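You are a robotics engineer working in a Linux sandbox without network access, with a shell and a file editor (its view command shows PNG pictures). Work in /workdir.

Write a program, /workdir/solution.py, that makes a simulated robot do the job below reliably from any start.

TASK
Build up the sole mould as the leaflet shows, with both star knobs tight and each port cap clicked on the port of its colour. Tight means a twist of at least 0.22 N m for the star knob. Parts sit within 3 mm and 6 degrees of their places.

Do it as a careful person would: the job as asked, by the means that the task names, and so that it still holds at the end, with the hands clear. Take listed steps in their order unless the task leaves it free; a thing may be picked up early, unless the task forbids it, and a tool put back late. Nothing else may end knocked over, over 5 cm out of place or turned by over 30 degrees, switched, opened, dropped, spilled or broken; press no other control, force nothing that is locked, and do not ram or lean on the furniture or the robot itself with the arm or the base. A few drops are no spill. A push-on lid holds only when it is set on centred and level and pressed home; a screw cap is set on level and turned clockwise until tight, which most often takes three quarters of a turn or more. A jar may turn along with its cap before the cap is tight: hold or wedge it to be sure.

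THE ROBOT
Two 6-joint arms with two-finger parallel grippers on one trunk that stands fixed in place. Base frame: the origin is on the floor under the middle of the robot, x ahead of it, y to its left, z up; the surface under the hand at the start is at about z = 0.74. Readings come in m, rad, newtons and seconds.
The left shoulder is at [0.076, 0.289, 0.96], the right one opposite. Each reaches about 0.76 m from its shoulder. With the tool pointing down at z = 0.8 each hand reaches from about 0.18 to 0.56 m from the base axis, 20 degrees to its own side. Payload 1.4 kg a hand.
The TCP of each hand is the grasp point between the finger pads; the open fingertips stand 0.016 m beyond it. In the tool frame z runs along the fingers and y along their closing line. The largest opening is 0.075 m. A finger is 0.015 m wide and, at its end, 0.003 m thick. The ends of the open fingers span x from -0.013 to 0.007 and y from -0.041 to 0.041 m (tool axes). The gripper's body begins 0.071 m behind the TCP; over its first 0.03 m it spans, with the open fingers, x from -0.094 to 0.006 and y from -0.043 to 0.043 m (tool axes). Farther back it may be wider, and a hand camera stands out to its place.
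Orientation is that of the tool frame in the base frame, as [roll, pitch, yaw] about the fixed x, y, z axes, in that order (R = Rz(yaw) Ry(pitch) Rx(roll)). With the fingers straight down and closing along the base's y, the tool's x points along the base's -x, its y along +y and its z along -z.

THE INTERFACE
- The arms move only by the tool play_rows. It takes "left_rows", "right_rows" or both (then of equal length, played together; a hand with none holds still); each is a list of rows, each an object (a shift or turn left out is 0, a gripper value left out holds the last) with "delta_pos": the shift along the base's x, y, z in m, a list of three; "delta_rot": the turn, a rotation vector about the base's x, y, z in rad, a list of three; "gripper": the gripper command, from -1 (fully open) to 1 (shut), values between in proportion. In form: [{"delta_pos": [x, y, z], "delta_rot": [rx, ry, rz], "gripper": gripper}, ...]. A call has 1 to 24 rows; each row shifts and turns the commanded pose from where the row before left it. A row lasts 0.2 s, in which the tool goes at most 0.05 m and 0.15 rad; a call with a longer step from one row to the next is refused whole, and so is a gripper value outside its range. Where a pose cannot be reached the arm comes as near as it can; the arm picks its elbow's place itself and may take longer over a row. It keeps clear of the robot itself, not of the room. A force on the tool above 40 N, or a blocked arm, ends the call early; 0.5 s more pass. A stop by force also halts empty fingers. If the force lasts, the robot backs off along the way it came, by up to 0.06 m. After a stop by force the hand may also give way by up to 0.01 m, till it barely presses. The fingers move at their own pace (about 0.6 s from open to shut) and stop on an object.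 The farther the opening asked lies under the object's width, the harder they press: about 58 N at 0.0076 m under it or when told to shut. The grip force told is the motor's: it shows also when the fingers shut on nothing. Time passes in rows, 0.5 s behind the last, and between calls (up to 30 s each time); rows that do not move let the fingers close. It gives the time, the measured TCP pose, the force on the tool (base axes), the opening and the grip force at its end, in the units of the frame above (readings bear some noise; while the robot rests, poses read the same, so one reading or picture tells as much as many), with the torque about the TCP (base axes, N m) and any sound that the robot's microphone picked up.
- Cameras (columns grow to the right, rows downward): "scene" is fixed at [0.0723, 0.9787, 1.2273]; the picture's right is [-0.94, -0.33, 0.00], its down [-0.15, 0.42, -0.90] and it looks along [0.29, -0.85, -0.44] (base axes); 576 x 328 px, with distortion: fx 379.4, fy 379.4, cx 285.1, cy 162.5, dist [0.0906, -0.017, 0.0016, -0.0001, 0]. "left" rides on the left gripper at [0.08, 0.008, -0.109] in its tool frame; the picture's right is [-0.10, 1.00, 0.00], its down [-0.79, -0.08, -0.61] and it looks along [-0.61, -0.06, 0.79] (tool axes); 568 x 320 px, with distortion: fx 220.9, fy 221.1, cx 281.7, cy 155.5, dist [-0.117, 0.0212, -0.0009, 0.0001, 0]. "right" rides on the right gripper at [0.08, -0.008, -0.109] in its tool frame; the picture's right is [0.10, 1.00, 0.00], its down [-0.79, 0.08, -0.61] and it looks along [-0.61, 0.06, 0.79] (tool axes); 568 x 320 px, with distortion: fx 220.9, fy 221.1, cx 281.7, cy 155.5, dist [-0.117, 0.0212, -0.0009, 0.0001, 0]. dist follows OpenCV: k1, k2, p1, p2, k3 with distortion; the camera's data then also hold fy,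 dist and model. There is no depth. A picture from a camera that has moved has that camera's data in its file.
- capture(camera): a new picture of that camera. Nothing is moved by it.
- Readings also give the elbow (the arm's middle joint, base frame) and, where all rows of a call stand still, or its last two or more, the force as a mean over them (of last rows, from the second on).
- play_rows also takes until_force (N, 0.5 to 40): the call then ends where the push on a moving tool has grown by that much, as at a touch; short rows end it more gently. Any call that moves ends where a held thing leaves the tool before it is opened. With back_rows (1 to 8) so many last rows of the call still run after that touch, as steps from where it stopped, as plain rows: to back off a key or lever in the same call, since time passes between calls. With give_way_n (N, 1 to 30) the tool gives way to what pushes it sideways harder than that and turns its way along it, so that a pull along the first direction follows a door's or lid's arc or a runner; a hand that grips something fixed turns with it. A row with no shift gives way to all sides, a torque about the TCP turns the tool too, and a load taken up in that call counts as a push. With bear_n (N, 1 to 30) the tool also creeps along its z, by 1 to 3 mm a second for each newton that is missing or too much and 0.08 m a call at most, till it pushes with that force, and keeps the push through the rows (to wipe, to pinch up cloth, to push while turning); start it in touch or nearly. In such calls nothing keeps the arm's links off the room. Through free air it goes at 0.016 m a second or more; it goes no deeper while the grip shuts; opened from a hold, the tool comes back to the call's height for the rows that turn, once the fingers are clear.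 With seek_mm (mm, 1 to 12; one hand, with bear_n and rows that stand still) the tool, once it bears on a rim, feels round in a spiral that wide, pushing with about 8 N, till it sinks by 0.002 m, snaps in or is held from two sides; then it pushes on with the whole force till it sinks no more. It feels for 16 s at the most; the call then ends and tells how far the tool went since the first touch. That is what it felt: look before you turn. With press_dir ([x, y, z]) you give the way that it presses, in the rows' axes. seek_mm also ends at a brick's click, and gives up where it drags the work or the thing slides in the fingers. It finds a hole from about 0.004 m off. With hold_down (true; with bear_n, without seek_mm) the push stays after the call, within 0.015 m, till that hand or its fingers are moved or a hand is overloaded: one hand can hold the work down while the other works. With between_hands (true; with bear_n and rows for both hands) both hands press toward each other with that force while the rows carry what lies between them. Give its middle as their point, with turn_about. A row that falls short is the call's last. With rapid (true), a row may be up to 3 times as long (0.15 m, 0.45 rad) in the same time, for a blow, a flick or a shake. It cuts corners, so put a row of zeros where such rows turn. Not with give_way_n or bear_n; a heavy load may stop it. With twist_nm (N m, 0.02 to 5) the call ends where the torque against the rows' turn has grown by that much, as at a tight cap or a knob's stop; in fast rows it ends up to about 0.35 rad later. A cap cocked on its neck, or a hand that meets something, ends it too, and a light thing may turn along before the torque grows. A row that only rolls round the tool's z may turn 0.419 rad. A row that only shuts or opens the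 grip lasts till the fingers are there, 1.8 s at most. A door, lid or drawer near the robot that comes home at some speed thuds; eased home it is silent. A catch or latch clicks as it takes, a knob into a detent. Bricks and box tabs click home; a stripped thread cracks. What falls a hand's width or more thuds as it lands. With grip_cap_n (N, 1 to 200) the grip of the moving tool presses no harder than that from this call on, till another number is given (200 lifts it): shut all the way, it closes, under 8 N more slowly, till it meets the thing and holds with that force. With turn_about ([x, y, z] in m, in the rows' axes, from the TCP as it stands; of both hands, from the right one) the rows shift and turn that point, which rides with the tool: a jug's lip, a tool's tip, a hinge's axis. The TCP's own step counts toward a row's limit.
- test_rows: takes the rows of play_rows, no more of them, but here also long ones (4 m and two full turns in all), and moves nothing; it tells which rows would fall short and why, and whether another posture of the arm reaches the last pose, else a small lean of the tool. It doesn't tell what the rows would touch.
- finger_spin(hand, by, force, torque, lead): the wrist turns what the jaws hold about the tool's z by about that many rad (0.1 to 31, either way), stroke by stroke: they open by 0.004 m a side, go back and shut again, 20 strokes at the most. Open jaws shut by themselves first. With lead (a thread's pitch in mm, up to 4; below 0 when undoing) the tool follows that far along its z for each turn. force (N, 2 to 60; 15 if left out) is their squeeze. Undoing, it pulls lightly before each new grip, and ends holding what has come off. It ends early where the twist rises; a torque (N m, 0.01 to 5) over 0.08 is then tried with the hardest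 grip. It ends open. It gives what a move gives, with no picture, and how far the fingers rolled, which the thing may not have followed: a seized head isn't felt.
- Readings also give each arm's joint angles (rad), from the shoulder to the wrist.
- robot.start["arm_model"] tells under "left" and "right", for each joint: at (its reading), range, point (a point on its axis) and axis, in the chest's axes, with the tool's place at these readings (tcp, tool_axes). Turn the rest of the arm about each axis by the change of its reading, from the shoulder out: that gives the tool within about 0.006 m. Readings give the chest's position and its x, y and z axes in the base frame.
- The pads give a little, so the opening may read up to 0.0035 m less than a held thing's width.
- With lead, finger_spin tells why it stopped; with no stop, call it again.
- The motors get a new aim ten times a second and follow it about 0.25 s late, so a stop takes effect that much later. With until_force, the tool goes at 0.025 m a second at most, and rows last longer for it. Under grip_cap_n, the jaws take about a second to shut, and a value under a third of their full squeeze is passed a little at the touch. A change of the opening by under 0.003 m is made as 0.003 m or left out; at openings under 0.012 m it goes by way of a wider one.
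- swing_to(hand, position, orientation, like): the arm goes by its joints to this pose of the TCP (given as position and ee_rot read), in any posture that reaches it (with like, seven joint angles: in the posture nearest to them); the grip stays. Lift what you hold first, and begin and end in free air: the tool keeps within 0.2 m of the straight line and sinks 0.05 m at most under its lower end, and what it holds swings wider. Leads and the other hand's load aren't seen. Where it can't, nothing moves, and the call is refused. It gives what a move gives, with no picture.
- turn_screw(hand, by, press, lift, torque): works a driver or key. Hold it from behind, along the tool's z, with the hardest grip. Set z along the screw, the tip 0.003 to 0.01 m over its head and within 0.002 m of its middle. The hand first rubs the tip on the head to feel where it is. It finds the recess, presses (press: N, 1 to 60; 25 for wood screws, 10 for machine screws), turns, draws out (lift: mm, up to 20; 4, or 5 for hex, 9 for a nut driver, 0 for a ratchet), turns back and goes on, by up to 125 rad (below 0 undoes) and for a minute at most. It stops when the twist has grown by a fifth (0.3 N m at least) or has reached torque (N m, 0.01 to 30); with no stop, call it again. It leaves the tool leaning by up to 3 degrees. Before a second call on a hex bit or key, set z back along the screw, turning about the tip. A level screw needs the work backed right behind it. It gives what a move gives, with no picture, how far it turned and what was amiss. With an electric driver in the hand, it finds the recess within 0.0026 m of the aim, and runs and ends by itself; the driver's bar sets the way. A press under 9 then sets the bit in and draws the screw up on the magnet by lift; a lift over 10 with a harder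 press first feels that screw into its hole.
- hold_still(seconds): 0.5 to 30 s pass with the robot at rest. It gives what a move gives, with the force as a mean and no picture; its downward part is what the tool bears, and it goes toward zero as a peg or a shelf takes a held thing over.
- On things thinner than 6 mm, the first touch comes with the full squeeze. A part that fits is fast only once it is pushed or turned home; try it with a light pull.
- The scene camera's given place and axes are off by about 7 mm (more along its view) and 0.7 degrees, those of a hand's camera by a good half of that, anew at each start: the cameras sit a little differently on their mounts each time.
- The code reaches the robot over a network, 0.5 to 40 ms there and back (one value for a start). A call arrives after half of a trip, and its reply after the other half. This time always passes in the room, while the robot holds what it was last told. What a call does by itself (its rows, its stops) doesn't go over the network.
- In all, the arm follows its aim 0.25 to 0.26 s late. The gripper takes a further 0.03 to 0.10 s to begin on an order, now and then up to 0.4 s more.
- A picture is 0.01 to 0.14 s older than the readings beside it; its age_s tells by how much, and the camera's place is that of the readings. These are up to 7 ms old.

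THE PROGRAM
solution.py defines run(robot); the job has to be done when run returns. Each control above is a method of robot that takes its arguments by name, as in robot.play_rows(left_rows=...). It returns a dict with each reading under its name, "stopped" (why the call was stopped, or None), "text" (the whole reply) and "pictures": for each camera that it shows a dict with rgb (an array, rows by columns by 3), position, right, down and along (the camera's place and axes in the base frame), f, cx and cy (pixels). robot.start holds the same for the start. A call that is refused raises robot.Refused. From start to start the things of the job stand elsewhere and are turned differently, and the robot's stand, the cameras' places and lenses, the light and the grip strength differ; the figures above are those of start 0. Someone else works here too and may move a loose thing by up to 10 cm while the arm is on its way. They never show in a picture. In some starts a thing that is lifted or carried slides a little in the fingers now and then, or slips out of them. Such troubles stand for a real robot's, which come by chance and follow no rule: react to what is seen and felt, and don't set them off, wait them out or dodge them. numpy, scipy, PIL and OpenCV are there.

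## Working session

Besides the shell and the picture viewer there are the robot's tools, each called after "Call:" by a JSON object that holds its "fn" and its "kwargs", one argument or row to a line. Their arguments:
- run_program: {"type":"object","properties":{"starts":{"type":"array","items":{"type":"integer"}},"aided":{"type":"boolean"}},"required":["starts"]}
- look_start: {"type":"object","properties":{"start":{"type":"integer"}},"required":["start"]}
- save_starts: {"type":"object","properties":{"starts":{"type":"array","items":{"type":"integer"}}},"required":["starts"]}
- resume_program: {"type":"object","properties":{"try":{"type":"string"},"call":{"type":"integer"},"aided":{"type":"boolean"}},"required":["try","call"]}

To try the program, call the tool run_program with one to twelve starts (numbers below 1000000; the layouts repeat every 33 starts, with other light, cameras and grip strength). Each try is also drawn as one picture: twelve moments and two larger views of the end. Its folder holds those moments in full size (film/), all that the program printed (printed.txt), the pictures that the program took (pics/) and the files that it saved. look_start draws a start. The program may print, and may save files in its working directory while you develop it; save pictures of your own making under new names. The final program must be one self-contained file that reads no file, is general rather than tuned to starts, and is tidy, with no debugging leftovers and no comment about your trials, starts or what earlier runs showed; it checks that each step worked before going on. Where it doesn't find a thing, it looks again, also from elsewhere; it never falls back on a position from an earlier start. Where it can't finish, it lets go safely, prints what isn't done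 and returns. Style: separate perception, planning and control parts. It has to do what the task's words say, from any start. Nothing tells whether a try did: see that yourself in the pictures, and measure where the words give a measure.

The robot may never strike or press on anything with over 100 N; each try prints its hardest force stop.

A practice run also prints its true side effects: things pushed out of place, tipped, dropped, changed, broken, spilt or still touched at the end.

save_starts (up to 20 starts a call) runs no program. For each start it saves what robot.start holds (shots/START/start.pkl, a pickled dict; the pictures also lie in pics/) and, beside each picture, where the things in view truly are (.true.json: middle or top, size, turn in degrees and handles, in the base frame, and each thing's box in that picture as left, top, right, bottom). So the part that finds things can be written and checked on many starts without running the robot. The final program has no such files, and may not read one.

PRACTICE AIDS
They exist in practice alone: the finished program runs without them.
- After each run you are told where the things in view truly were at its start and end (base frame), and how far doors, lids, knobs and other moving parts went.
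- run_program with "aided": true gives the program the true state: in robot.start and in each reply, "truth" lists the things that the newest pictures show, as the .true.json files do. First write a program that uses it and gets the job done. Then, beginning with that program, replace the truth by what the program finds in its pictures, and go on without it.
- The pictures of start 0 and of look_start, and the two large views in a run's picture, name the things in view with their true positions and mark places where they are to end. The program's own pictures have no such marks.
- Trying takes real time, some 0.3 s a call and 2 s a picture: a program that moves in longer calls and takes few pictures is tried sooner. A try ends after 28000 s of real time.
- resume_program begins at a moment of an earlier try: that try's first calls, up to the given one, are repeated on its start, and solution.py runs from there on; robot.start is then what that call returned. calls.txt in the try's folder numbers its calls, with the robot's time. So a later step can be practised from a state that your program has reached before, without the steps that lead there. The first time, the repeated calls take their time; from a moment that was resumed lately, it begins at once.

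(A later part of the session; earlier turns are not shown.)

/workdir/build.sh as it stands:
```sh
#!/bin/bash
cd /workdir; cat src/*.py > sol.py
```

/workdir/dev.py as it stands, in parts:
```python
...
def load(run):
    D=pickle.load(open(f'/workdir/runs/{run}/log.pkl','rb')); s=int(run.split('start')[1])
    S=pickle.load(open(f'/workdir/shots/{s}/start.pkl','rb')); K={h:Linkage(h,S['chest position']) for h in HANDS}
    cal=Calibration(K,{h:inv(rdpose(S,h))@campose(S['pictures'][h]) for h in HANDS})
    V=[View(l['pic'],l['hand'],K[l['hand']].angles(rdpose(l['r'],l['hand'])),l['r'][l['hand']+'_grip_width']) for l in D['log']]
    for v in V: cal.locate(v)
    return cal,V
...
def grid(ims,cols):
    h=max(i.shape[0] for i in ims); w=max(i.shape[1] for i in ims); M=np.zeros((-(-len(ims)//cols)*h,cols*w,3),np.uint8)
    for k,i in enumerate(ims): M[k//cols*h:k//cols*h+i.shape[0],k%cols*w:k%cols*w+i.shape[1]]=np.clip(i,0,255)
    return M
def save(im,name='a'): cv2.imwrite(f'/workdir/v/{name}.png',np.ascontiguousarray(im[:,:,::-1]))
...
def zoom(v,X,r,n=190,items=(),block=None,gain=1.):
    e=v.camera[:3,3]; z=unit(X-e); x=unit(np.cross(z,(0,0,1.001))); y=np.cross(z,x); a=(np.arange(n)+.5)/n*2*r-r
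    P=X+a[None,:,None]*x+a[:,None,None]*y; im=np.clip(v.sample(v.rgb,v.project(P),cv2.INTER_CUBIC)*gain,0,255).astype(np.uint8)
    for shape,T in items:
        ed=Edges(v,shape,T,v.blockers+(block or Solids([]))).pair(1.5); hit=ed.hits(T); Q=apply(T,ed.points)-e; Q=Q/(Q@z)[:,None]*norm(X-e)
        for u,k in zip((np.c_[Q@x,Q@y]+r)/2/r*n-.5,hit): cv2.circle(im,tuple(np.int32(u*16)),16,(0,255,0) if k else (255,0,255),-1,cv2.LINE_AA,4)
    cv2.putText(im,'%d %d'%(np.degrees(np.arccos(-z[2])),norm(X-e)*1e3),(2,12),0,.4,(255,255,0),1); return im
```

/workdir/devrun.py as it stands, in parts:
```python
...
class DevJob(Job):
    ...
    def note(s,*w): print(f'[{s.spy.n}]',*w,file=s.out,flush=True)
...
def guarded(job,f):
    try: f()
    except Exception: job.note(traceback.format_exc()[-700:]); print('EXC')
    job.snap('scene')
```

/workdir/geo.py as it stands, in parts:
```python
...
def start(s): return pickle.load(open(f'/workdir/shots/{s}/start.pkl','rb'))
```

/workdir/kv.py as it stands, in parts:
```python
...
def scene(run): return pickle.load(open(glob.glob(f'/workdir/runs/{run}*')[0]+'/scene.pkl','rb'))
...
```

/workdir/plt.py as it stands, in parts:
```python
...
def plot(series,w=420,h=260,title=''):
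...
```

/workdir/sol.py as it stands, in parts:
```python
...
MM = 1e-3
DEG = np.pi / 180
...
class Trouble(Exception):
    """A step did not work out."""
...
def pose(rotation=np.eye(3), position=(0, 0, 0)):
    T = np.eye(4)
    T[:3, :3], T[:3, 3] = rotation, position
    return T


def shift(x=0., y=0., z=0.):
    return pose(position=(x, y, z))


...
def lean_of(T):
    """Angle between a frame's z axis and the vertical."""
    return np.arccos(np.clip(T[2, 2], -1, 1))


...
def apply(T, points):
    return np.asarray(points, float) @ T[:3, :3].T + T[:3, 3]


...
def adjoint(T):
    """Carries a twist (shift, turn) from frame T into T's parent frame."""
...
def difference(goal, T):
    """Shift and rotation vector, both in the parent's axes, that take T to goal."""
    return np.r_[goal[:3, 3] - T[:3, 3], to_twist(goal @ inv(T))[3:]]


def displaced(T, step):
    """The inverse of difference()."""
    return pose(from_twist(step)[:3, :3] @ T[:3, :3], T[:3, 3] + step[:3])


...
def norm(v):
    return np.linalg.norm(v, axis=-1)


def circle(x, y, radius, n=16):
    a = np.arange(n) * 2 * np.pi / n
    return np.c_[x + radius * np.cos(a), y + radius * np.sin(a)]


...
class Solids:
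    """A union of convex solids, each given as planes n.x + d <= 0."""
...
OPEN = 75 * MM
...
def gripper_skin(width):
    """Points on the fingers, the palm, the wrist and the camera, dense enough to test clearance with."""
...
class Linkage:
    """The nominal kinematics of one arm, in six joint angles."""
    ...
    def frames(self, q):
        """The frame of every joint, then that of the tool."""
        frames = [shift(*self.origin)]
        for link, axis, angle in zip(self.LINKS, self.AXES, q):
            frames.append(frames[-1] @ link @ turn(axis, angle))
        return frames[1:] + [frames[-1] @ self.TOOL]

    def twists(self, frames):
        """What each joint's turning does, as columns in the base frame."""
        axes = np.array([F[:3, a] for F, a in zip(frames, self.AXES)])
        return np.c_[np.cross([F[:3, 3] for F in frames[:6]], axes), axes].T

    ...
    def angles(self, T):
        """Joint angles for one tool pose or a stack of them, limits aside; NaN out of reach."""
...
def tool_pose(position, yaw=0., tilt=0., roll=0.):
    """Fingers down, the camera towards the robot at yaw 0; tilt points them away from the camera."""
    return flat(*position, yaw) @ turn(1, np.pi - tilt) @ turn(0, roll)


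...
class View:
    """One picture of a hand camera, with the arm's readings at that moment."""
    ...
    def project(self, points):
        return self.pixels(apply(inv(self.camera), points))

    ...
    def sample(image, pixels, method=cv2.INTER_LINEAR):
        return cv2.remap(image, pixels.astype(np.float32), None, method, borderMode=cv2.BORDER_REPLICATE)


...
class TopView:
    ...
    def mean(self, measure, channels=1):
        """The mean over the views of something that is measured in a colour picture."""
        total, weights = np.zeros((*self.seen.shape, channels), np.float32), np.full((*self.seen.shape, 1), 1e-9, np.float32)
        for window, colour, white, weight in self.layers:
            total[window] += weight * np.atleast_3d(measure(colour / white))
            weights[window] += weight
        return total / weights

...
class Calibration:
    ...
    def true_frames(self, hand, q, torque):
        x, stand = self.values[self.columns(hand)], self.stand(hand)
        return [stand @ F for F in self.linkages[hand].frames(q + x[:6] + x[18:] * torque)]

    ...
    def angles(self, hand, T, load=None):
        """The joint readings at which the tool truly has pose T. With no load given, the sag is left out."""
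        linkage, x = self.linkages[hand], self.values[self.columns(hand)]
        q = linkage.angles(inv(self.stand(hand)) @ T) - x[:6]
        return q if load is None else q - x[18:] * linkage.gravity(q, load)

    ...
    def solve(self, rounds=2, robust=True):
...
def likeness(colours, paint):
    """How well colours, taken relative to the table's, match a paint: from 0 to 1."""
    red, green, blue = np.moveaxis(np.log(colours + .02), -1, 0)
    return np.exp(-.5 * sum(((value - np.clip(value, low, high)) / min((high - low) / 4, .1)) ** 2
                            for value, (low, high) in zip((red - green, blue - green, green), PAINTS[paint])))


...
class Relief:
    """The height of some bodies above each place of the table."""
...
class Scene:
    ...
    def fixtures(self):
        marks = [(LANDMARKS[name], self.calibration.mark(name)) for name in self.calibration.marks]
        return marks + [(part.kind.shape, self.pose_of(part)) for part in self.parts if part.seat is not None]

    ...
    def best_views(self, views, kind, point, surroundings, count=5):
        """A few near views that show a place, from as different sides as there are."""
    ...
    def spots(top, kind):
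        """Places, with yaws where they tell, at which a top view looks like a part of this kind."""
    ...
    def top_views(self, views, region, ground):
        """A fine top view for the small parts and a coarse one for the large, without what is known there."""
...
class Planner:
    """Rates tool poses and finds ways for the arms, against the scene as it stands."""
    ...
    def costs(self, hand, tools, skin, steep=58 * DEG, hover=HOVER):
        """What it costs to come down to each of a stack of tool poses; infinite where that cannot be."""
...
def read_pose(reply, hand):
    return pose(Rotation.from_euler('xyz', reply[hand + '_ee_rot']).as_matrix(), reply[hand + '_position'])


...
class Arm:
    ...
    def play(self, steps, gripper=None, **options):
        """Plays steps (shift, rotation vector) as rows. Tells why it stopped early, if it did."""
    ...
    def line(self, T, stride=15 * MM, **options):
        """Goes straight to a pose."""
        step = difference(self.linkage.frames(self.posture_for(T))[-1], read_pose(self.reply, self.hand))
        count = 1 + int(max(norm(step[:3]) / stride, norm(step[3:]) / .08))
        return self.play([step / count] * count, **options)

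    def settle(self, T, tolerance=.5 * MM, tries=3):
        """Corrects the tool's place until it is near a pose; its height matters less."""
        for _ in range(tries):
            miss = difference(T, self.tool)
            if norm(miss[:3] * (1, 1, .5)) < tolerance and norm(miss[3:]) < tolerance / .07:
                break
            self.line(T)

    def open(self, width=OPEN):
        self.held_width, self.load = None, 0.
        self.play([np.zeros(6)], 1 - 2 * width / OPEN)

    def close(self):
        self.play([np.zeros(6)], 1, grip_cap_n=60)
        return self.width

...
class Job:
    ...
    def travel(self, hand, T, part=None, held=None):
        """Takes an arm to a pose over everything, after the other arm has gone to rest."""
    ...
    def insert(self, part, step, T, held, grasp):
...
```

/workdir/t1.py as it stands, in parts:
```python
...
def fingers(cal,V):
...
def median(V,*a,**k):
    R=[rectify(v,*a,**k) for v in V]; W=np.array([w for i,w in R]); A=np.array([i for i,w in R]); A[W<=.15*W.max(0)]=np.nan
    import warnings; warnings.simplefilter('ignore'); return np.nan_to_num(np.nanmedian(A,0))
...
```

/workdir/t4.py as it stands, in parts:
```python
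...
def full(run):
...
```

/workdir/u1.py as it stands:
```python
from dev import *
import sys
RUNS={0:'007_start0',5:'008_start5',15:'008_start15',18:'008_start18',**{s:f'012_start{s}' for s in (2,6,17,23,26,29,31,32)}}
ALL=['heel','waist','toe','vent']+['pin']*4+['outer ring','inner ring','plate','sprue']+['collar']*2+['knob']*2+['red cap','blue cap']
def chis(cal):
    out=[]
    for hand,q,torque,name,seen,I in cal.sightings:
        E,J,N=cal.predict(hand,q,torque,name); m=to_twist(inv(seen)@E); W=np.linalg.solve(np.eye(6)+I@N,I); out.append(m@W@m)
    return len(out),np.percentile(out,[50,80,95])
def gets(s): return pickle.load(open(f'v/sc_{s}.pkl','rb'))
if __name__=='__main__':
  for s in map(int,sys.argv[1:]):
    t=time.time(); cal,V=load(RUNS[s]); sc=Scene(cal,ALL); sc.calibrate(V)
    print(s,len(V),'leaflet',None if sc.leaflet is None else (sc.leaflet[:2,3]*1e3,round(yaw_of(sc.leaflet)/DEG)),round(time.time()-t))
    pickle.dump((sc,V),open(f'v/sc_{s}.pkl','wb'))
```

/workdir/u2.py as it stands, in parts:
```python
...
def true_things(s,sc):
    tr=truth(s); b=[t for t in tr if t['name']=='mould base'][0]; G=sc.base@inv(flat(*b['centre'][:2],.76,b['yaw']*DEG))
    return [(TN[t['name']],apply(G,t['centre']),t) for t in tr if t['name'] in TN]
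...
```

Call:
{"fn": "run_program", "kwargs": {
  "starts": [2,5]
}}

```text
start 2: the program ran to its end; ended at 95 s after 124 calls; force stops 0; side effects: none; picture: runs/018_start2/film.png
truly, at the start (base frame, m): mould base middle [0.373, 0.157, 0.775], turned -28.0 degrees; outer side ring middle [0.284, 0.444, 0.76], turned -80.0 degrees; inner side ring middle [0.366, 0.458, 0.76], turned -80.0 degrees; core plate middle [0.471, 0.476, 0.774], turned -80.0 degrees; heel insert middle [0.241, -0.047, 0.752], turned -32.0 degrees; waist insert middle [0.312, -0.15, 0.754], turned -90.0 degrees; toe insert middle [0.274, -0.252, 0.754], turned 85.0 degrees; vent plug middle [0.385, -0.045, 0.755], turned -90.0 degrees; guide pin middle [0.515, -0.05, 0.777], turned -90.0 degrees; guide pin middle [0.515, -0.092, 0.777], turned -90.0 degrees; guide pin middle [0.515, -0.134, 0.777], turned -90.0 degrees; guide pin middle [0.515, -0.176, 0.777], turned -90.0 degrees; sprue bush middle [0.569, -0.191, 0.751], turned -50.0 degrees; clamp collar middle [0.368, -0.09, 0.752], turned 11.0 degrees; clamp collar middle [0.349, -0.212, 0.752], turned -27.0 degrees; star knob middle [0.428, -0.047, 0.76], turned -67.0 degrees
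truly, at the end (base frame, m): mould base middle [0.373, 0.157, 0.775], turned -28.0 degrees; outer side ring middle [0.284, 0.444, 0.76], turned -80.0 degrees; inner side ring middle [0.366, 0.458, 0.76], turned -80.0 degrees; core plate middle [0.471, 0.476, 0.774], turned -80.0 degrees; heel insert middle [0.241, -0.047, 0.752], turned -32.0 degrees; waist insert middle [0.312, -0.15, 0.754], turned -90.0 degrees; toe insert middle [0.274, -0.252, 0.754], turned 85.0 degrees; vent plug middle [0.385, -0.045, 0.755], turned -90.0 degrees; guide pin middle [0.515, -0.05, 0.777], turned -90.0 degrees; guide pin middle [0.515, -0.092, 0.777], turned -90.0 degrees; guide pin middle [0.515, -0.134, 0.777], turned -90.0 degrees; guide pin middle [0.515, -0.176, 0.777], turned -90.0 degrees; sprue bush middle [0.569, -0.191, 0.751], turned -50.0 degrees; clamp collar middle [0.368, -0.09, 0.752], turned 11.0 degrees; clamp collar middle [0.349, -0.212, 0.752], turned -27.0 degrees; star knob middle [0.428, -0.047, 0.76], turned -67.0 degrees

start 5: the program ran to its end; ended at 96 s after 124 calls; force stops 0; side effects: none; picture: runs/018_start5/film.png
truly, at the start (base frame, m): mould base middle [0.484, 0.154, 0.775], turned -87.0 degrees; outer side ring middle [0.342, 0.449, 0.76], turned -84.0 degrees; inner side ring middle [0.425, 0.458, 0.76], turned -84.0 degrees; core plate middle [0.53, 0.468, 0.774], turned -84.0 degrees; heel insert middle [0.51, -0.26, 0.754], turned -19.0 degrees; waist insert middle [0.362, -0.15, 0.754], turned -90.0 degrees; toe insert middle [0.32, -0.245, 0.754], turned -129.0 degrees; vent plug middle [0.445, -0.111, 0.755], turned -51.0 degrees; guide pin middle [0.565, -0.05, 0.777], turned -90.0 degrees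; guide pin middle [0.565, -0.092, 0.777], turned -90.0 degrees; guide pin middle [0.565, -0.134, 0.777], turned -90.0 degrees; guide pin middle [0.565, -0.176, 0.777], turned -90.0 degrees; sprue bush middle [0.447, -0.207, 0.759], turned 113.0 degrees; clamp collar middle [0.482, -0.011, 0.748], turned -84.0 degrees; clamp collar middle [0.624, -0.222, 0.744], turned -3.0 degrees; star knob middle [0.498, -0.06, 0.76], turned -90.0 degrees
truly, at the end (base frame, m): mould base middle [0.484, 0.154, 0.775], turned -87.0 degrees; outer side ring middle [0.342, 0.449, 0.76], turned -84.0 degrees; inner side ring middle [0.425, 0.458, 0.76], turned -84.0 degrees; core plate middle [0.53, 0.468, 0.774], turned -84.0 degrees; heel insert middle [0.51, -0.26, 0.754], turned -19.0 degrees; waist insert middle [0.362, -0.15, 0.754], turned -90.0 degrees; toe insert middle [0.32, -0.245, 0.754], turned -129.0 degrees; vent plug middle [0.445, -0.111, 0.755], turned -51.0 degrees; guide pin middle [0.565, -0.05, 0.777], turned -90.0 degrees; guide pin middle [0.565, -0.092, 0.777], turned -90.0 degrees; guide pin middle [0.565, -0.134, 0.777], turned -90.0 degrees; guide pin middle [0.565, -0.176, 0.777], turned -90.0 degrees; sprue bush middle [0.447, -0.207, 0.759], turned 113.0 degrees; clamp collar middle [0.482, -0.011, 0.748], turned -84.0 degrees; clamp collar middle [0.624, -0.222, 0.744], turned -3.0 degrees; star knob middle [0.498, -0.06, 0.76], turned -90.0 degrees
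```

```bash
cd /workdir && export OMP_NUM_THREADS=1; cat > w6.py <<'EOF'
from dev import *
import plt
np.set_printoptions(precision=2)
D={}
for run in ('018_start2','018_start5'):
    out,chest=pickle.load(open(f'runs/{run}/k.pkl','rb'))
    for h,log in out.items():
        K=Linkage(h,chest); L=[];TQ=[];Q=[]
        for C,r in log:
            T=read_pose(r,h); q=K.angles(T); J=adjoint(shift(*-T[:3,3]))@K.twists(K.frames(q))
            L.append(K.angles(C)-q); TQ.append(-J.T@np.r_[r[h+'_wrist_force'],r[h+'_moment']]); Q.append(q)
        L,TQ,Q=map(np.array,(L,TQ,Q)); D[run,h]=L,TQ,Q
        ks=[];res=[];off=[]
        for j in range(6):
            A=np.c_[L[:,j],np.arange(62)<31,np.arange(62)>=31]; x=np.linalg.lstsq(A,TQ[:,j],rcond=None)[0]; ks.append(x[0]); res.append(np.std(A@x-TQ[:,j])); off.append(x[1:])
        print(run,h,'K',np.array(ks),'res',np.array(res),'\n   off',np.array(off).T.ravel(),'\n   lead sd mrad',L[:31].std(0)*1e3,'tq sd',TQ[:31].std(0))
pickle.dump(D,open('v/k.pkl','wb'))
EOF
python w6.py; head -30 plt.py
```

```text
018_start2 right K [-11.24 -12.55  37.44  52.3   11.09  -1.6 ] res [0.24 0.46 1.17 0.81 0.13 0.1 ] 
   off [ 0.02 -0.05  0.08 -0.04 -0.01  0.01  0.08 -0.1   0.06  0.05 -0.04  0.03] 
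   lead sd mrad [3.43 3.87 3.51 3.99 3.25 3.06] tq sd [0.29 0.4  1.05 0.68 0.16 0.07]
018_start2 left K [ 4.91  9.63 87.65 62.5   7.73  2.27] res [0.21 0.42 1.   0.69 0.1  0.1 ] 
   off [ 0.02 -0.08 -0.27  0.06 -0.02  0.01 -0.01 -0.16 -0.24 -0.19 -0.01  0.02] 
   lead sd mrad [2.81 3.81 3.69 3.44 2.97 3.45] tq sd [0.24 0.42 1.01 0.69 0.12 0.06]
018_start5 right K [17.62 10.38 72.32 38.05  0.78  6.52] res [0.26 0.5  1.19 0.87 0.12 0.11] 
   off [-0.08  0.    0.08  0.1   0.02 -0.01  0.08 -0.08 -0.29  0.04 -0.02  0.01] 
   lead sd mrad [3.29 3.93 4.23 3.42 3.06 3.67] tq sd [0.22 0.44 1.03 0.69 0.12 0.07]
018_start5 left K [13.93  4.   66.53  0.34  6.8  -0.09] res [0.23 0.44 1.15 0.82 0.11 0.12] 
   off [-0.   -0.08 -0.14  0.05  0.01  0.01  0.03 -0.05 -0.14 -0.01 -0.01  0.01] 
   lead sd mrad [3.19 5.52 4.26 3.74 4.01 2.95] tq sd [0.24 0.42 1.12 0.76 0.12 0.08]
import numpy as np, cv2
def plot(series,w=420,h=260,title=''):
    im=np.full((h,w,3),255,np.uint8); X=np.concatenate([np.asarray(s[0],float) for s in series]); Y=np.concatenate([np.asarray(s[1],float) for s in series])
    x0,x1,y0,y1=X.min(),X.max()+1e-9,Y.min(),Y.max()+1e-9
    cols=[(200,0,0),(0,0,220),(0,150,0),(0,140,200),(150,0,150),(0,0,0)]
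    for k,s in enumerate(series):
        P=np.c_[10+(np.asarray(s[0])-x0)/(x1-x0)*(w-20),h-15-(np.asarray(s[1])-y0)/(y1-y0)*(h-35)].astype(np.int32)
        if len(s)<3: cv2.polylines(im,[P],False,cols[k%6],1,cv2.LINE_AA)
        for p in P: cv2.circle(im,tuple(map(int,p)),2,cols[k%6],-1)
    cv2.putText(im,f'{title} x[{x0:.3g},{x1:.3g}] y[{y0:.3g},{y1:.3g}]',(4,13),0,.42,(0,0,0),1); return im
```

```bash
cd /workdir && cat > solution.py <<'EOF'
import sys; sys.path.insert(0,'/workdir')
from devrun import *
def run(robot):
    job=DevJob(robot,('014_start0',241)); rng=np.random.default_rng(1); out={}
    def f():
      for h,stud in (('left',113),('right',-113)):
        arm=job.arms[h]; K=arm.linkage; X=apply(job.scene.base,(stud*MM,0,.03))
        opts=np.array([tool_pose(X,y*DEG,t*DEG) for y in range(0,360,15) for t in (0,10,20)]); T=opts[Planner(job.scene).costs(h,shift(z=.04)@opts,gripper_skin(.04)).argmin()]
        job.travel(h,shift(z=.05)@T); arm.open(.04); arm.line(T); arm.settle(T); arm.close()
        C=read_pose(arm.reply,h); q0=K.angles(C); log=[]
        for k in range(41):
            J=adjoint(shift(*-C[:3,3]))@K.twists(K.frames(q0)); w=rng.uniform(-1,1,6)*[9,9,9,.3,.3,.1]-[0,0,5,0,0,0]
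            U=K.frames(q0+(k<40)*J.T@w/[80,80,80,20,10,10])[-1]; d=difference(U,C); n=1+int(max(norm(d[:3])/.02,norm(d[3:])/.1))
            if arm.play([d/n]*n): job.note('stopped'); break
            C=U; log.append((C,{k:v for k,v in arm.reply.items() if k.startswith(h)}))
        out[h]=log; arm.open(.04); arm.line(shift(z=.05)@arm.tool)
      pickle.dump((out,robot.start['chest position']),open('k.pkl','wb'))
    guarded(job,f)
EOF
```

```text
(no output)
```

Call:
{"fn": "resume_program", "kwargs": {
  "try": "runs/014_start0",
  "call": 241
}}

```text
start 0: the program ran to its end; ended at 424 s after 101 calls; force stops 0; side effects: none; picture: runs/019_start0/film.png
truly, at the start (base frame, m): mould base middle [0.417, 0.159, 0.775], turned 19.0 degrees; outer side ring middle [0.284, 0.432, 0.76], turned -91.0 degrees; inner side ring middle [0.357, 0.485, 0.76], turned 86.0 degrees; core plate middle [0.474, 0.429, 0.774], turned -91.0 degrees; heel insert middle [0.256, -0.055, 0.754], turned -180.0 degrees; waist insert middle [0.312, -0.15, 0.754], turned -90.0 degrees; toe insert middle [0.314, -0.248, 0.754], turned -139.0 degrees; vent plug middle [0.351, -0.025, 0.755], turned 126.0 degrees; guide pin middle [0.515, -0.05, 0.777], turned -90.0 degrees; guide pin middle [0.515, -0.092, 0.777], turned -90.0 degrees; guide pin middle [0.515, -0.134, 0.777], turned -90.0 degrees; guide pin middle [0.515, -0.176, 0.777], turned -90.0 degrees; sprue bush middle [0.515, -0.235, 0.765], turned -90.0 degrees; clamp collar middle [0.385, -0.098, 0.752], turned -90.0 degrees; clamp collar middle [0.567, -0.186, 0.744], turned -56.0 degrees; star knob middle [0.435, -0.024, 0.76], turned 116.0 degrees
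truly, at the end (base frame, m): mould base middle [0.417, 0.159, 0.775], turned 19.0 degrees; outer side ring middle [0.284, 0.432, 0.76], turned -91.0 degrees; inner side ring middle [0.357, 0.485, 0.76], turned 86.0 degrees; core plate middle [0.474, 0.429, 0.774], turned -91.0 degrees; heel insert middle [0.368, 0.142, 0.768], turned 19.0 degrees; waist insert middle [0.414, 0.158, 0.768], turned 19.0 degrees; toe insert middle [0.463, 0.176, 0.768], turned 19.0 degrees; vent plug middle [0.414, 0.158, 0.769], turned 146.0 degrees; guide pin middle [0.515, -0.05, 0.777], turned -90.0 degrees; guide pin middle [0.515, -0.092, 0.777], turned -90.0 degrees; guide pin middle [0.515, -0.134, 0.777], turned -90.0 degrees; guide pin middle [0.515, -0.176, 0.777], turned -90.0 degrees; clamp collar middle [0.567, -0.186, 0.744], turned -56.0 degrees; star knob middle [0.435, -0.024, 0.76], turned 116.0 degrees; star knob middle [0.448, -0.135, 0.76], turned -90.0 degrees; red port cap middle [0.252, -0.167, 0.757], turned 178.0 degrees
```

```bash
cd /workdir && export OMP_NUM_THREADS=1; cat runs/019_start0/log.txt | tail; cat > w6.py <<'EOF'
from dev import *
import plt
np.set_printoptions(precision=2); ims=[]
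out,chest=pickle.load(open(f'runs/019_start0/k.pkl','rb'))
for h,log in out.items():
    K=Linkage(h,chest); L=[];TQ=[]
    for C,r in log:
        T=read_pose(r,h); q=K.angles(T); J=adjoint(shift(*-T[:3,3]))@K.twists(K.frames(q))
        L.append(K.angles(C)-q); TQ.append(-J.T@np.r_[r[h+'_wrist_force'],r[h+'_moment']])
    L,TQ=map(np.array,(L,TQ))
    x=[np.polyfit(L[:,j],TQ[:,j],1) for j in range(6)]
    print(h,'K',np.array(x)[:,0],'res',np.array([np.std(np.polyval(x[j],L[:,j])-TQ[:,j]) for j in range(6)]))
    ims+=[plt.plot([(L[:,j],TQ[:,j],0)],200,170,str(j)) for j in range(6)]
save(grid(ims,6))
EOF
python w6.py
```

```text
left K [85.86 75.78 80.11 11.16  9.6   9.87] res [0.42 0.94 1.62 1.15 0.14 0.24]
right K [86.51 76.08 71.03  9.57  9.69 10.21] res [0.46 0.84 1.6  1.24 0.15 0.23]
```

View /workdir/v/a.png

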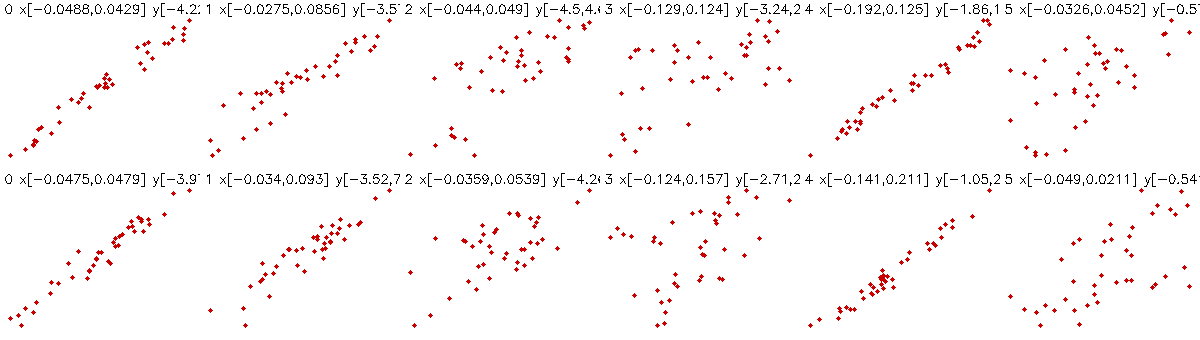

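```bash
cd /workdir && export OMP_NUM_THREADS=1; cat > w7.py <<'EOF'
from dev import *
import plt
D=pickle.load(open('v/k.pkl','rb')); ims=[]
for key,(L,TQ,Q) in D.items():
    C=L+Q; want=C[1:]-Q[:-1]; ok=abs(want).max(1)<.15
    print(key,'mean lead',L[1:31].mean(0)*1e3,L[32:].mean(0)*1e3)
    if key[1]=='left' or key[0].endswith('2'): ims+=[plt.plot([(want[ok,j]*1e3,L[1:][ok,j]*1e3,0)],210,170,str(j)) for j in range(6)]
save(grid(ims,6))
EOF
python w7.py
```

```text
('018_start2', 'right') mean lead [ 0.7 -0.3 -2.4  1.2  0.3  1.2] [ 0.4 -2.  -0.5  0.5  1.2  1.7]
('018_start2', 'left') mean lead [ 0.4 -1.2  1.2 -2.1  0.6  0.2] [ 0.6 -1.4 -0.1  0.9  0.5  1.5]
('018_start5', 'right') mean lead [ 1.5 -0.8  0.1  0.2  1.4  0.7] [-0.6 -3.3  2.7 -2.1  0.4  0.2]
('018_start5', 'left') mean lead [-0.3 -0.8  1.8 -2.2 -0.3 -0.1] [ 0.9 -2.5  1.7 -0.8  0.   2. ]
```

View /workdir/v/a.png

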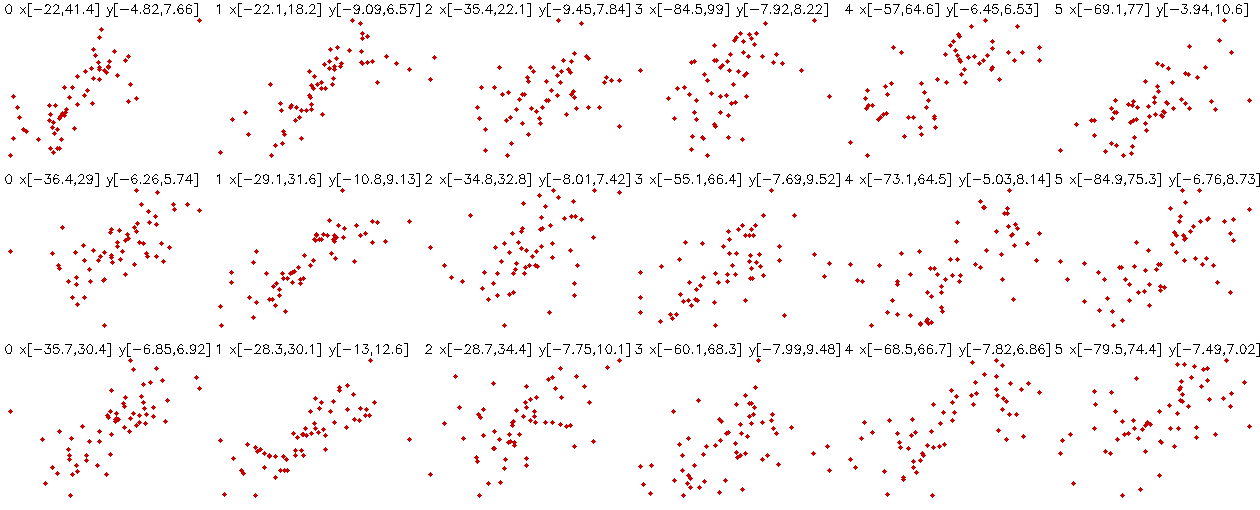

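```bash
cd /workdir
cat > src/g_control.py <<'EOF'


# ======================================================================================
# Control
# ======================================================================================

class Dropped(Trouble):
    """The held part has left the fingers."""


def read_pose(reply, hand):
    return pose(Rotation.from_euler('xyz', reply[hand + '_ee_rot']).as_matrix(), reply[hand + '_position'])


def picture_pose(picture):
    left, _, right = np.linalg.svd(np.array([picture['right'], picture['down'], picture['along']], float).T)
    return pose(left @ right, picture['position'])


class Arm:
    """Moves one arm in the calibrated frame.

    In free air, rows are worked out from the readings, which takes up the sag. In touch with the work
    the joints serve as springs: the arm keeps count of its aim, and the aim's lead over the readings
    both sets and tells the forces.
    """
    STIFFNESS = np.array([80., 80., 80., 10., 10., 10.])

    def __init__(self, robot, hand, calibration):
        self.robot, self.hand, self.calibration = robot, hand, calibration
        self.linkage, self.reply = calibration.linkages[hand], robot.start
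        self.load, self.held_width, self.aim = 0., None, None

    @property
    def posture(self):
        return self.linkage.angles(read_pose(self.reply, self.hand))

    @property
    def tool(self):
        return self.calibration.tool(self.hand, self.posture, self.load)

    @property
    def width(self):
        return self.reply[self.hand + '_grip_width']

    def posture_for(self, T):
        q = self.calibration.angles(self.hand, T, self.load)
        if not np.isfinite(q).all():
            raise Trouble(f'out of reach for the {self.hand} arm')
        return q

    def play(self, steps, gripper=None, **options):
        """Plays steps (shift, rotation vector) as rows. Tells why it stopped early, if it did."""
        rows = [{'delta_pos': [float(v) for v in step[:3]], 'delta_rot': [float(v) for v in step[3:]]} for step in steps]
        if gripper is not None:
            rows[0]['gripper'] = float(gripper)
        for first in range(0, len(rows), 24):
            self.reply = self.robot.play_rows(**{self.hand + '_rows': rows[first:first + 24]}, **options)
            if self.reply['stopped']:
                self.aim = None
            if self.held_width is not None and self.width < self.held_width - 5 * MM:
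                raise Dropped('the part has slipped out')
            if self.reply['stopped']:
                return self.reply['stopped']
        return None

    # ---- in free air -----------------------------------------------------------------------

    def follow(self, postures, pace=1.):
        """Goes along straight lines in joint space through some postures."""
        postures, self.aim = [self.posture, *postures], None
        fine = np.vstack([np.linspace(a, b, 2 + int(norm(b - a) / .05))[:-1] for a, b in zip(postures, postures[1:])] + [postures[-1]])
        moves = np.array(self.steps_between(fine))
        times = np.r_[0, np.cumsum(np.maximum(norm(moves[:, :3]) / .046, norm(moves[:, 3:]) / .14) / pace + 1e-9)]
        at = np.linspace(0, times[-1], 2 + int(times[-1]))
        stopped = self.play(self.steps_between(np.array([np.interp(at, times, column) for column in fine.T]).T))
        if stopped:
            raise Trouble(f'the {self.hand} arm was stopped: {stopped}')

    def steps_between(self, postures):
        poses = [self.linkage.frames(q)[-1] for q in postures]
        return [difference(b, a) for a, b in zip(poses, poses[1:])]

    def line(self, T, stride=15 * MM):
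        """Goes straight to a pose."""
        self.aim = None
        self.bear(T, stride=stride)
        self.aim = None

    def settle(self, T, tolerance=.5 * MM, tries=3):
        """Corrects the tool's place until it is near a pose; its height matters less."""
        for _ in range(tries):
            miss = difference(T, self.tool)
            if norm(miss[:3] * (1, 1, .3)) < tolerance and norm(miss[3:]) < tolerance / .07:
                break
            self.line(displaced(self.tool, .75 * miss))

    # ---- in touch ----------------------------------------------------------------------------

    def wound(self, T, push, at):
        """The aim that holds the tool at a pose while it pushes down with a force at a point."""
        q = self.posture_for(T)
        twists = self.linkage.twists(self.calibration.true_frames(self.hand, q, 0))
        x, y, _ = T[:3, 3] if at is None else at
        return q + push * np.array([0, 0, -1, -y, x, 0]) @ twists / self.STIFFNESS

    def bear(self, T, push=0., at=None, stride=3 * MM):
        """Moves the aim to a pose, and beyond it for a push; the push counts from when the arm was last free."""
        start, self.aim = self.posture if self.aim is None else self.aim, self.wound(T, push, at)
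        step, = self.steps_between([start, self.aim])
        count = 1 + int(max(norm(step[:3]) / stride, norm(step[3:]) / min(.08, 10 * stride)))
        return self.play([step / count] * count)

    def sweep(self, poses, push=0., **options):
        """Moves the aim through some poses, one for each row."""
        aims = [self.posture if self.aim is None else self.aim] + [self.wound(T, push, None) for T in poses]
        self.aim = aims[-1]
        return self.play(self.steps_between(aims), **options)

    def exerts(self, at):
        """The force that the tool exerts, and its moment about a point."""
        twists = self.linkage.twists(self.calibration.true_frames(self.hand, self.posture, 0))
        return np.linalg.solve((adjoint(shift(*-at)) @ twists).T, self.STIFFNESS * (self.aim - self.posture))

    # ---- fingers and camera --------------------------------------------------------------------

    def open(self, width=OPEN):
        self.held_width, self.load = None, 0.
        self.play([np.zeros(6)], 1 - 2 * min(width, OPEN) / OPEN)

    def close(self, force=60):
        self.play([np.zeros(6)], 1, grip_cap_n=force)
        return self.width

    def look(self):
        picture = self.robot.capture(camera=self.hand)['pictures'][self.hand]
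        return View(picture, self.hand, self.posture, self.width, self.load)
EOF
export OMP_NUM_THREADS=1 OPENBLAS_NUM_THREADS=1; ./build.sh; (python u1.py 0 5 15 18 2 6; python u2.py - 0 5 15 18 2 6) > v/o1.txt 2>&1 & (python u1.py 17 23 26 29 31 32; python u2.py - 17 23 26 29 31 32) > v/o2.txt 2>&1; wait; grep -hv leaflet v/o1.txt v/o2.txt
```

```text
0 25s heel 2.3 79 82 46 | collar MISSING | knob MISSING 
   false: vent 72 94 62; inner ring 44 82 40; heel 41 43 27;
5 31s plate MISSING | colla 3.3/tilt23(24) 92 82 61 
   false: plate 76 96 47; plate 66 96 41; outer ring 58 81 49;
15 26s toe 2.1 83 99 67 | sprue 2.2/tilt90(90) 67 92 67 
   false: heel 61 28 9; toe 45 98 44; toe 43 67 11;
18 26s  
   false: collar 61 60 58; heel 46 80 7; vent 45 23 48;
2 24s heel MISSING 
   false: heel 78 96 48; heel 78 96 48; heel 78 96 47;
6 27s sprue 2.1/tilt90(90) 70 99 48 
   false: vent 73 24 22; knob 57 71 50; toe 50 97 50;
17 23s sprue 8.9/tilt90(90) 64 95 76 | knob MISSING 
   false: collar 63 50 36; sprue 63 85 71; toe 51 97 63;
23 27s heel 2.4/tilt14(14) 79 97 44 | vent 3.1/tilt180(180) 78 98 96 
   false: vent 63 67 65; heel 56 83 26; toe 50 91 26;
26 22s sprue 6.1/tilt0(180) 75 97 72 | knob 2.4/tilt90(90) 71 83 52 
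   false: outer ring 73 78 73; collar 53 42 22; toe 46 95 41;
29 26s colla 2.9/tilt40(40) 88 91 75 
   false: outer ring 70 86 77; toe 50 97 57; toe 49 96 51;
31 25s heel MISSING | collar MISSING 
   false: heel 69 97 47; outer ring 68 79 55; heel 64 97 46;
32 23s outer 3.3/tilt3(4) 90 99 34 
   false: vent 80 50 44; outer ring 74 84 58; waist 59 98 46;
```

```bash
cd /workdir && export OMP_NUM_THREADS=1 OPENBLAS_NUM_THREADS=1; cat > w8.py <<'EOF'
from u2 import *
ims=[]
for s,name in ((0,'knob'),(0,'collar'),(17,'knob'),(31,'collar'),(31,'heel'),(5,'plate')):
    sc,V=gets(s); kind=KINDS[name]
    for n,x,t in true_things(s,sc):
        if n==name and not any(p.name==name and p.pose is not None and norm(apply(p.pose,kind.middle)-x)<.01 for p in sc.parts):
            F=[f for m,f in sc.debug if m==name and norm(apply(f.pose,kind.middle)-x)<.02]
            print(s,name,x*1e3,t['tilt'],[(round(f.share,2),round(f.paint,2),round(lean_of(f.pose)/DEG),(apply(f.pose,kind.middle)-x)*1e3) for f in F])
            vs=sc.best_views(V,kind,x,Solids([]))
            ims+=[zoom(v,x,kind.radius*1.8,200,[(kind.shape,f.pose) for f in F[:1]]) for v in (vs*3)[:3]]
save(grid(ims,6))
EOF
python w8.py
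```

```text
0 knob [433.6 -25.8 762. ] 0 []
0 collar [ 565.7 -187.7  746. ] 0 []
17 knob [541.9  -8.5 758. ] 90 []
31 collar [659.  -32.3 746. ] 0 []
31 heel [335.9  89.9 754. ] 14 [(np.float64(0.63), np.float64(0.97), 13, array([ 0.6, -0.9, -2.9])), (np.float64(0.69), np.float64(0.97), 15, array([ 1. , -0.8, -3.4])), (np.float64(0.64), np.float64(0.97), 13, array([ 0.6, -1. , -3. ]))]
5 plate [525.4 469.5 776. ] 0 [(np.float64(0.76), np.float64(0.96), 0, array([-0.9,  2.3, -2. ])), (np.float64(0.66), np.float64(0.96), 0, array([-0.8,  2.3, -2.2]))]
```

View /workdir/v/a.png

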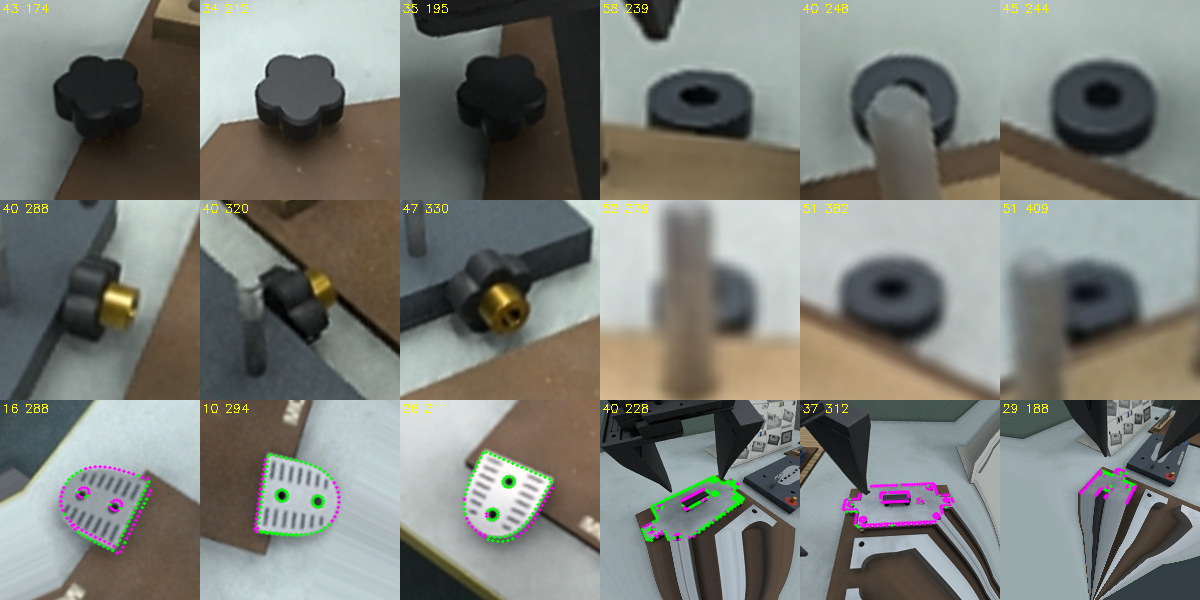

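```bash
cd /workdir && export OMP_NUM_THREADS=1 OPENBLAS_NUM_THREADS=1; cat > w9.py <<'EOF'
from u2 import *
ims=[]
for s,name,x in ((0,'knob',(433.6,-25.8,762)),(0,'collar',(565.7,-187.7,746)),(17,'knob',(541.9,-8.5,758)),(31,'collar',(659,-32.3,746))):
    sc,V=gets(s); kind=KINDS[name]; x=np.array(x)*MM; g=Relief(sc.fixtures()); top=sc.top_views(V,(.2,.72,-.32,.25),g)[0]
    like=top.mean(lambda c:likeness(c,kind.paint))[...,0]; col=top.mean(lambda c:c,3)
    sp=list(sc.spots(top,kind)); print(s,name,[round(norm(p[:2]-x[:2])*1e3) for p,_ in sp])
    for v in sc.best_views(V,kind,x,Solids([]))[:3]:
        P=x+np.c_[circle(0,0,.008,6),np.full(6,.004 if name=='collar' else .012)]; c=np.log(v.sample(v.rgb,v.project(P)[None])[0]/v.white+.02); c=np.median(c,0); print('    ',np.round([c[0]-c[1],c[2]-c[1],c[1]],2).tolist(),v.hand)
    ims+=[col*190,np.dstack([like*255,like*255*top.free,like*255*top.free+60*~top.free])]
save(grid(ims,4))
EOF
python w9.py
```

```text
0 knob [115, 8, 376, 360, 345, 325]
     [-0.05000000074505806, 0.0, -1.659999966621399] right
     [0.009999999776482582, 0.029999999329447746, -0.7300000190734863] right
     [-0.019999999552965164, 0.05000000074505806, -1.840000033378601] right
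0 collar [210, 341, 471, 312, 354, 4, 204]
     [-0.07000000029802322, 0.05999999865889549, -0.8500000238418579] right
     [-0.07000000029802322, 0.07999999821186066, -0.8700000047683716] right
     [-0.07000000029802322, 0.09000000357627869, -0.9399999976158142] right
17 knob [259, 154, 140, 98, 271, 222]
     [-0.0, 0.009999999776482582, -1.2699999809265137] right
     [0.14000000059604645, -0.3100000023841858, -1.0700000524520874] left
     [0.009999999776482582, 0.05000000074505806, -1.2599999904632568] right
31 collar [221, 305, 268, 12, 297, 313, 216]
     [0.09000000357627869, -0.05000000074505806, -0.6200000047683716] right
     [-0.05999999865889549, 0.07000000029802322, -0.8299999833106995] right
     [-0.019999999552965164, 0.029999999329447746, -0.800000011920929] left
```

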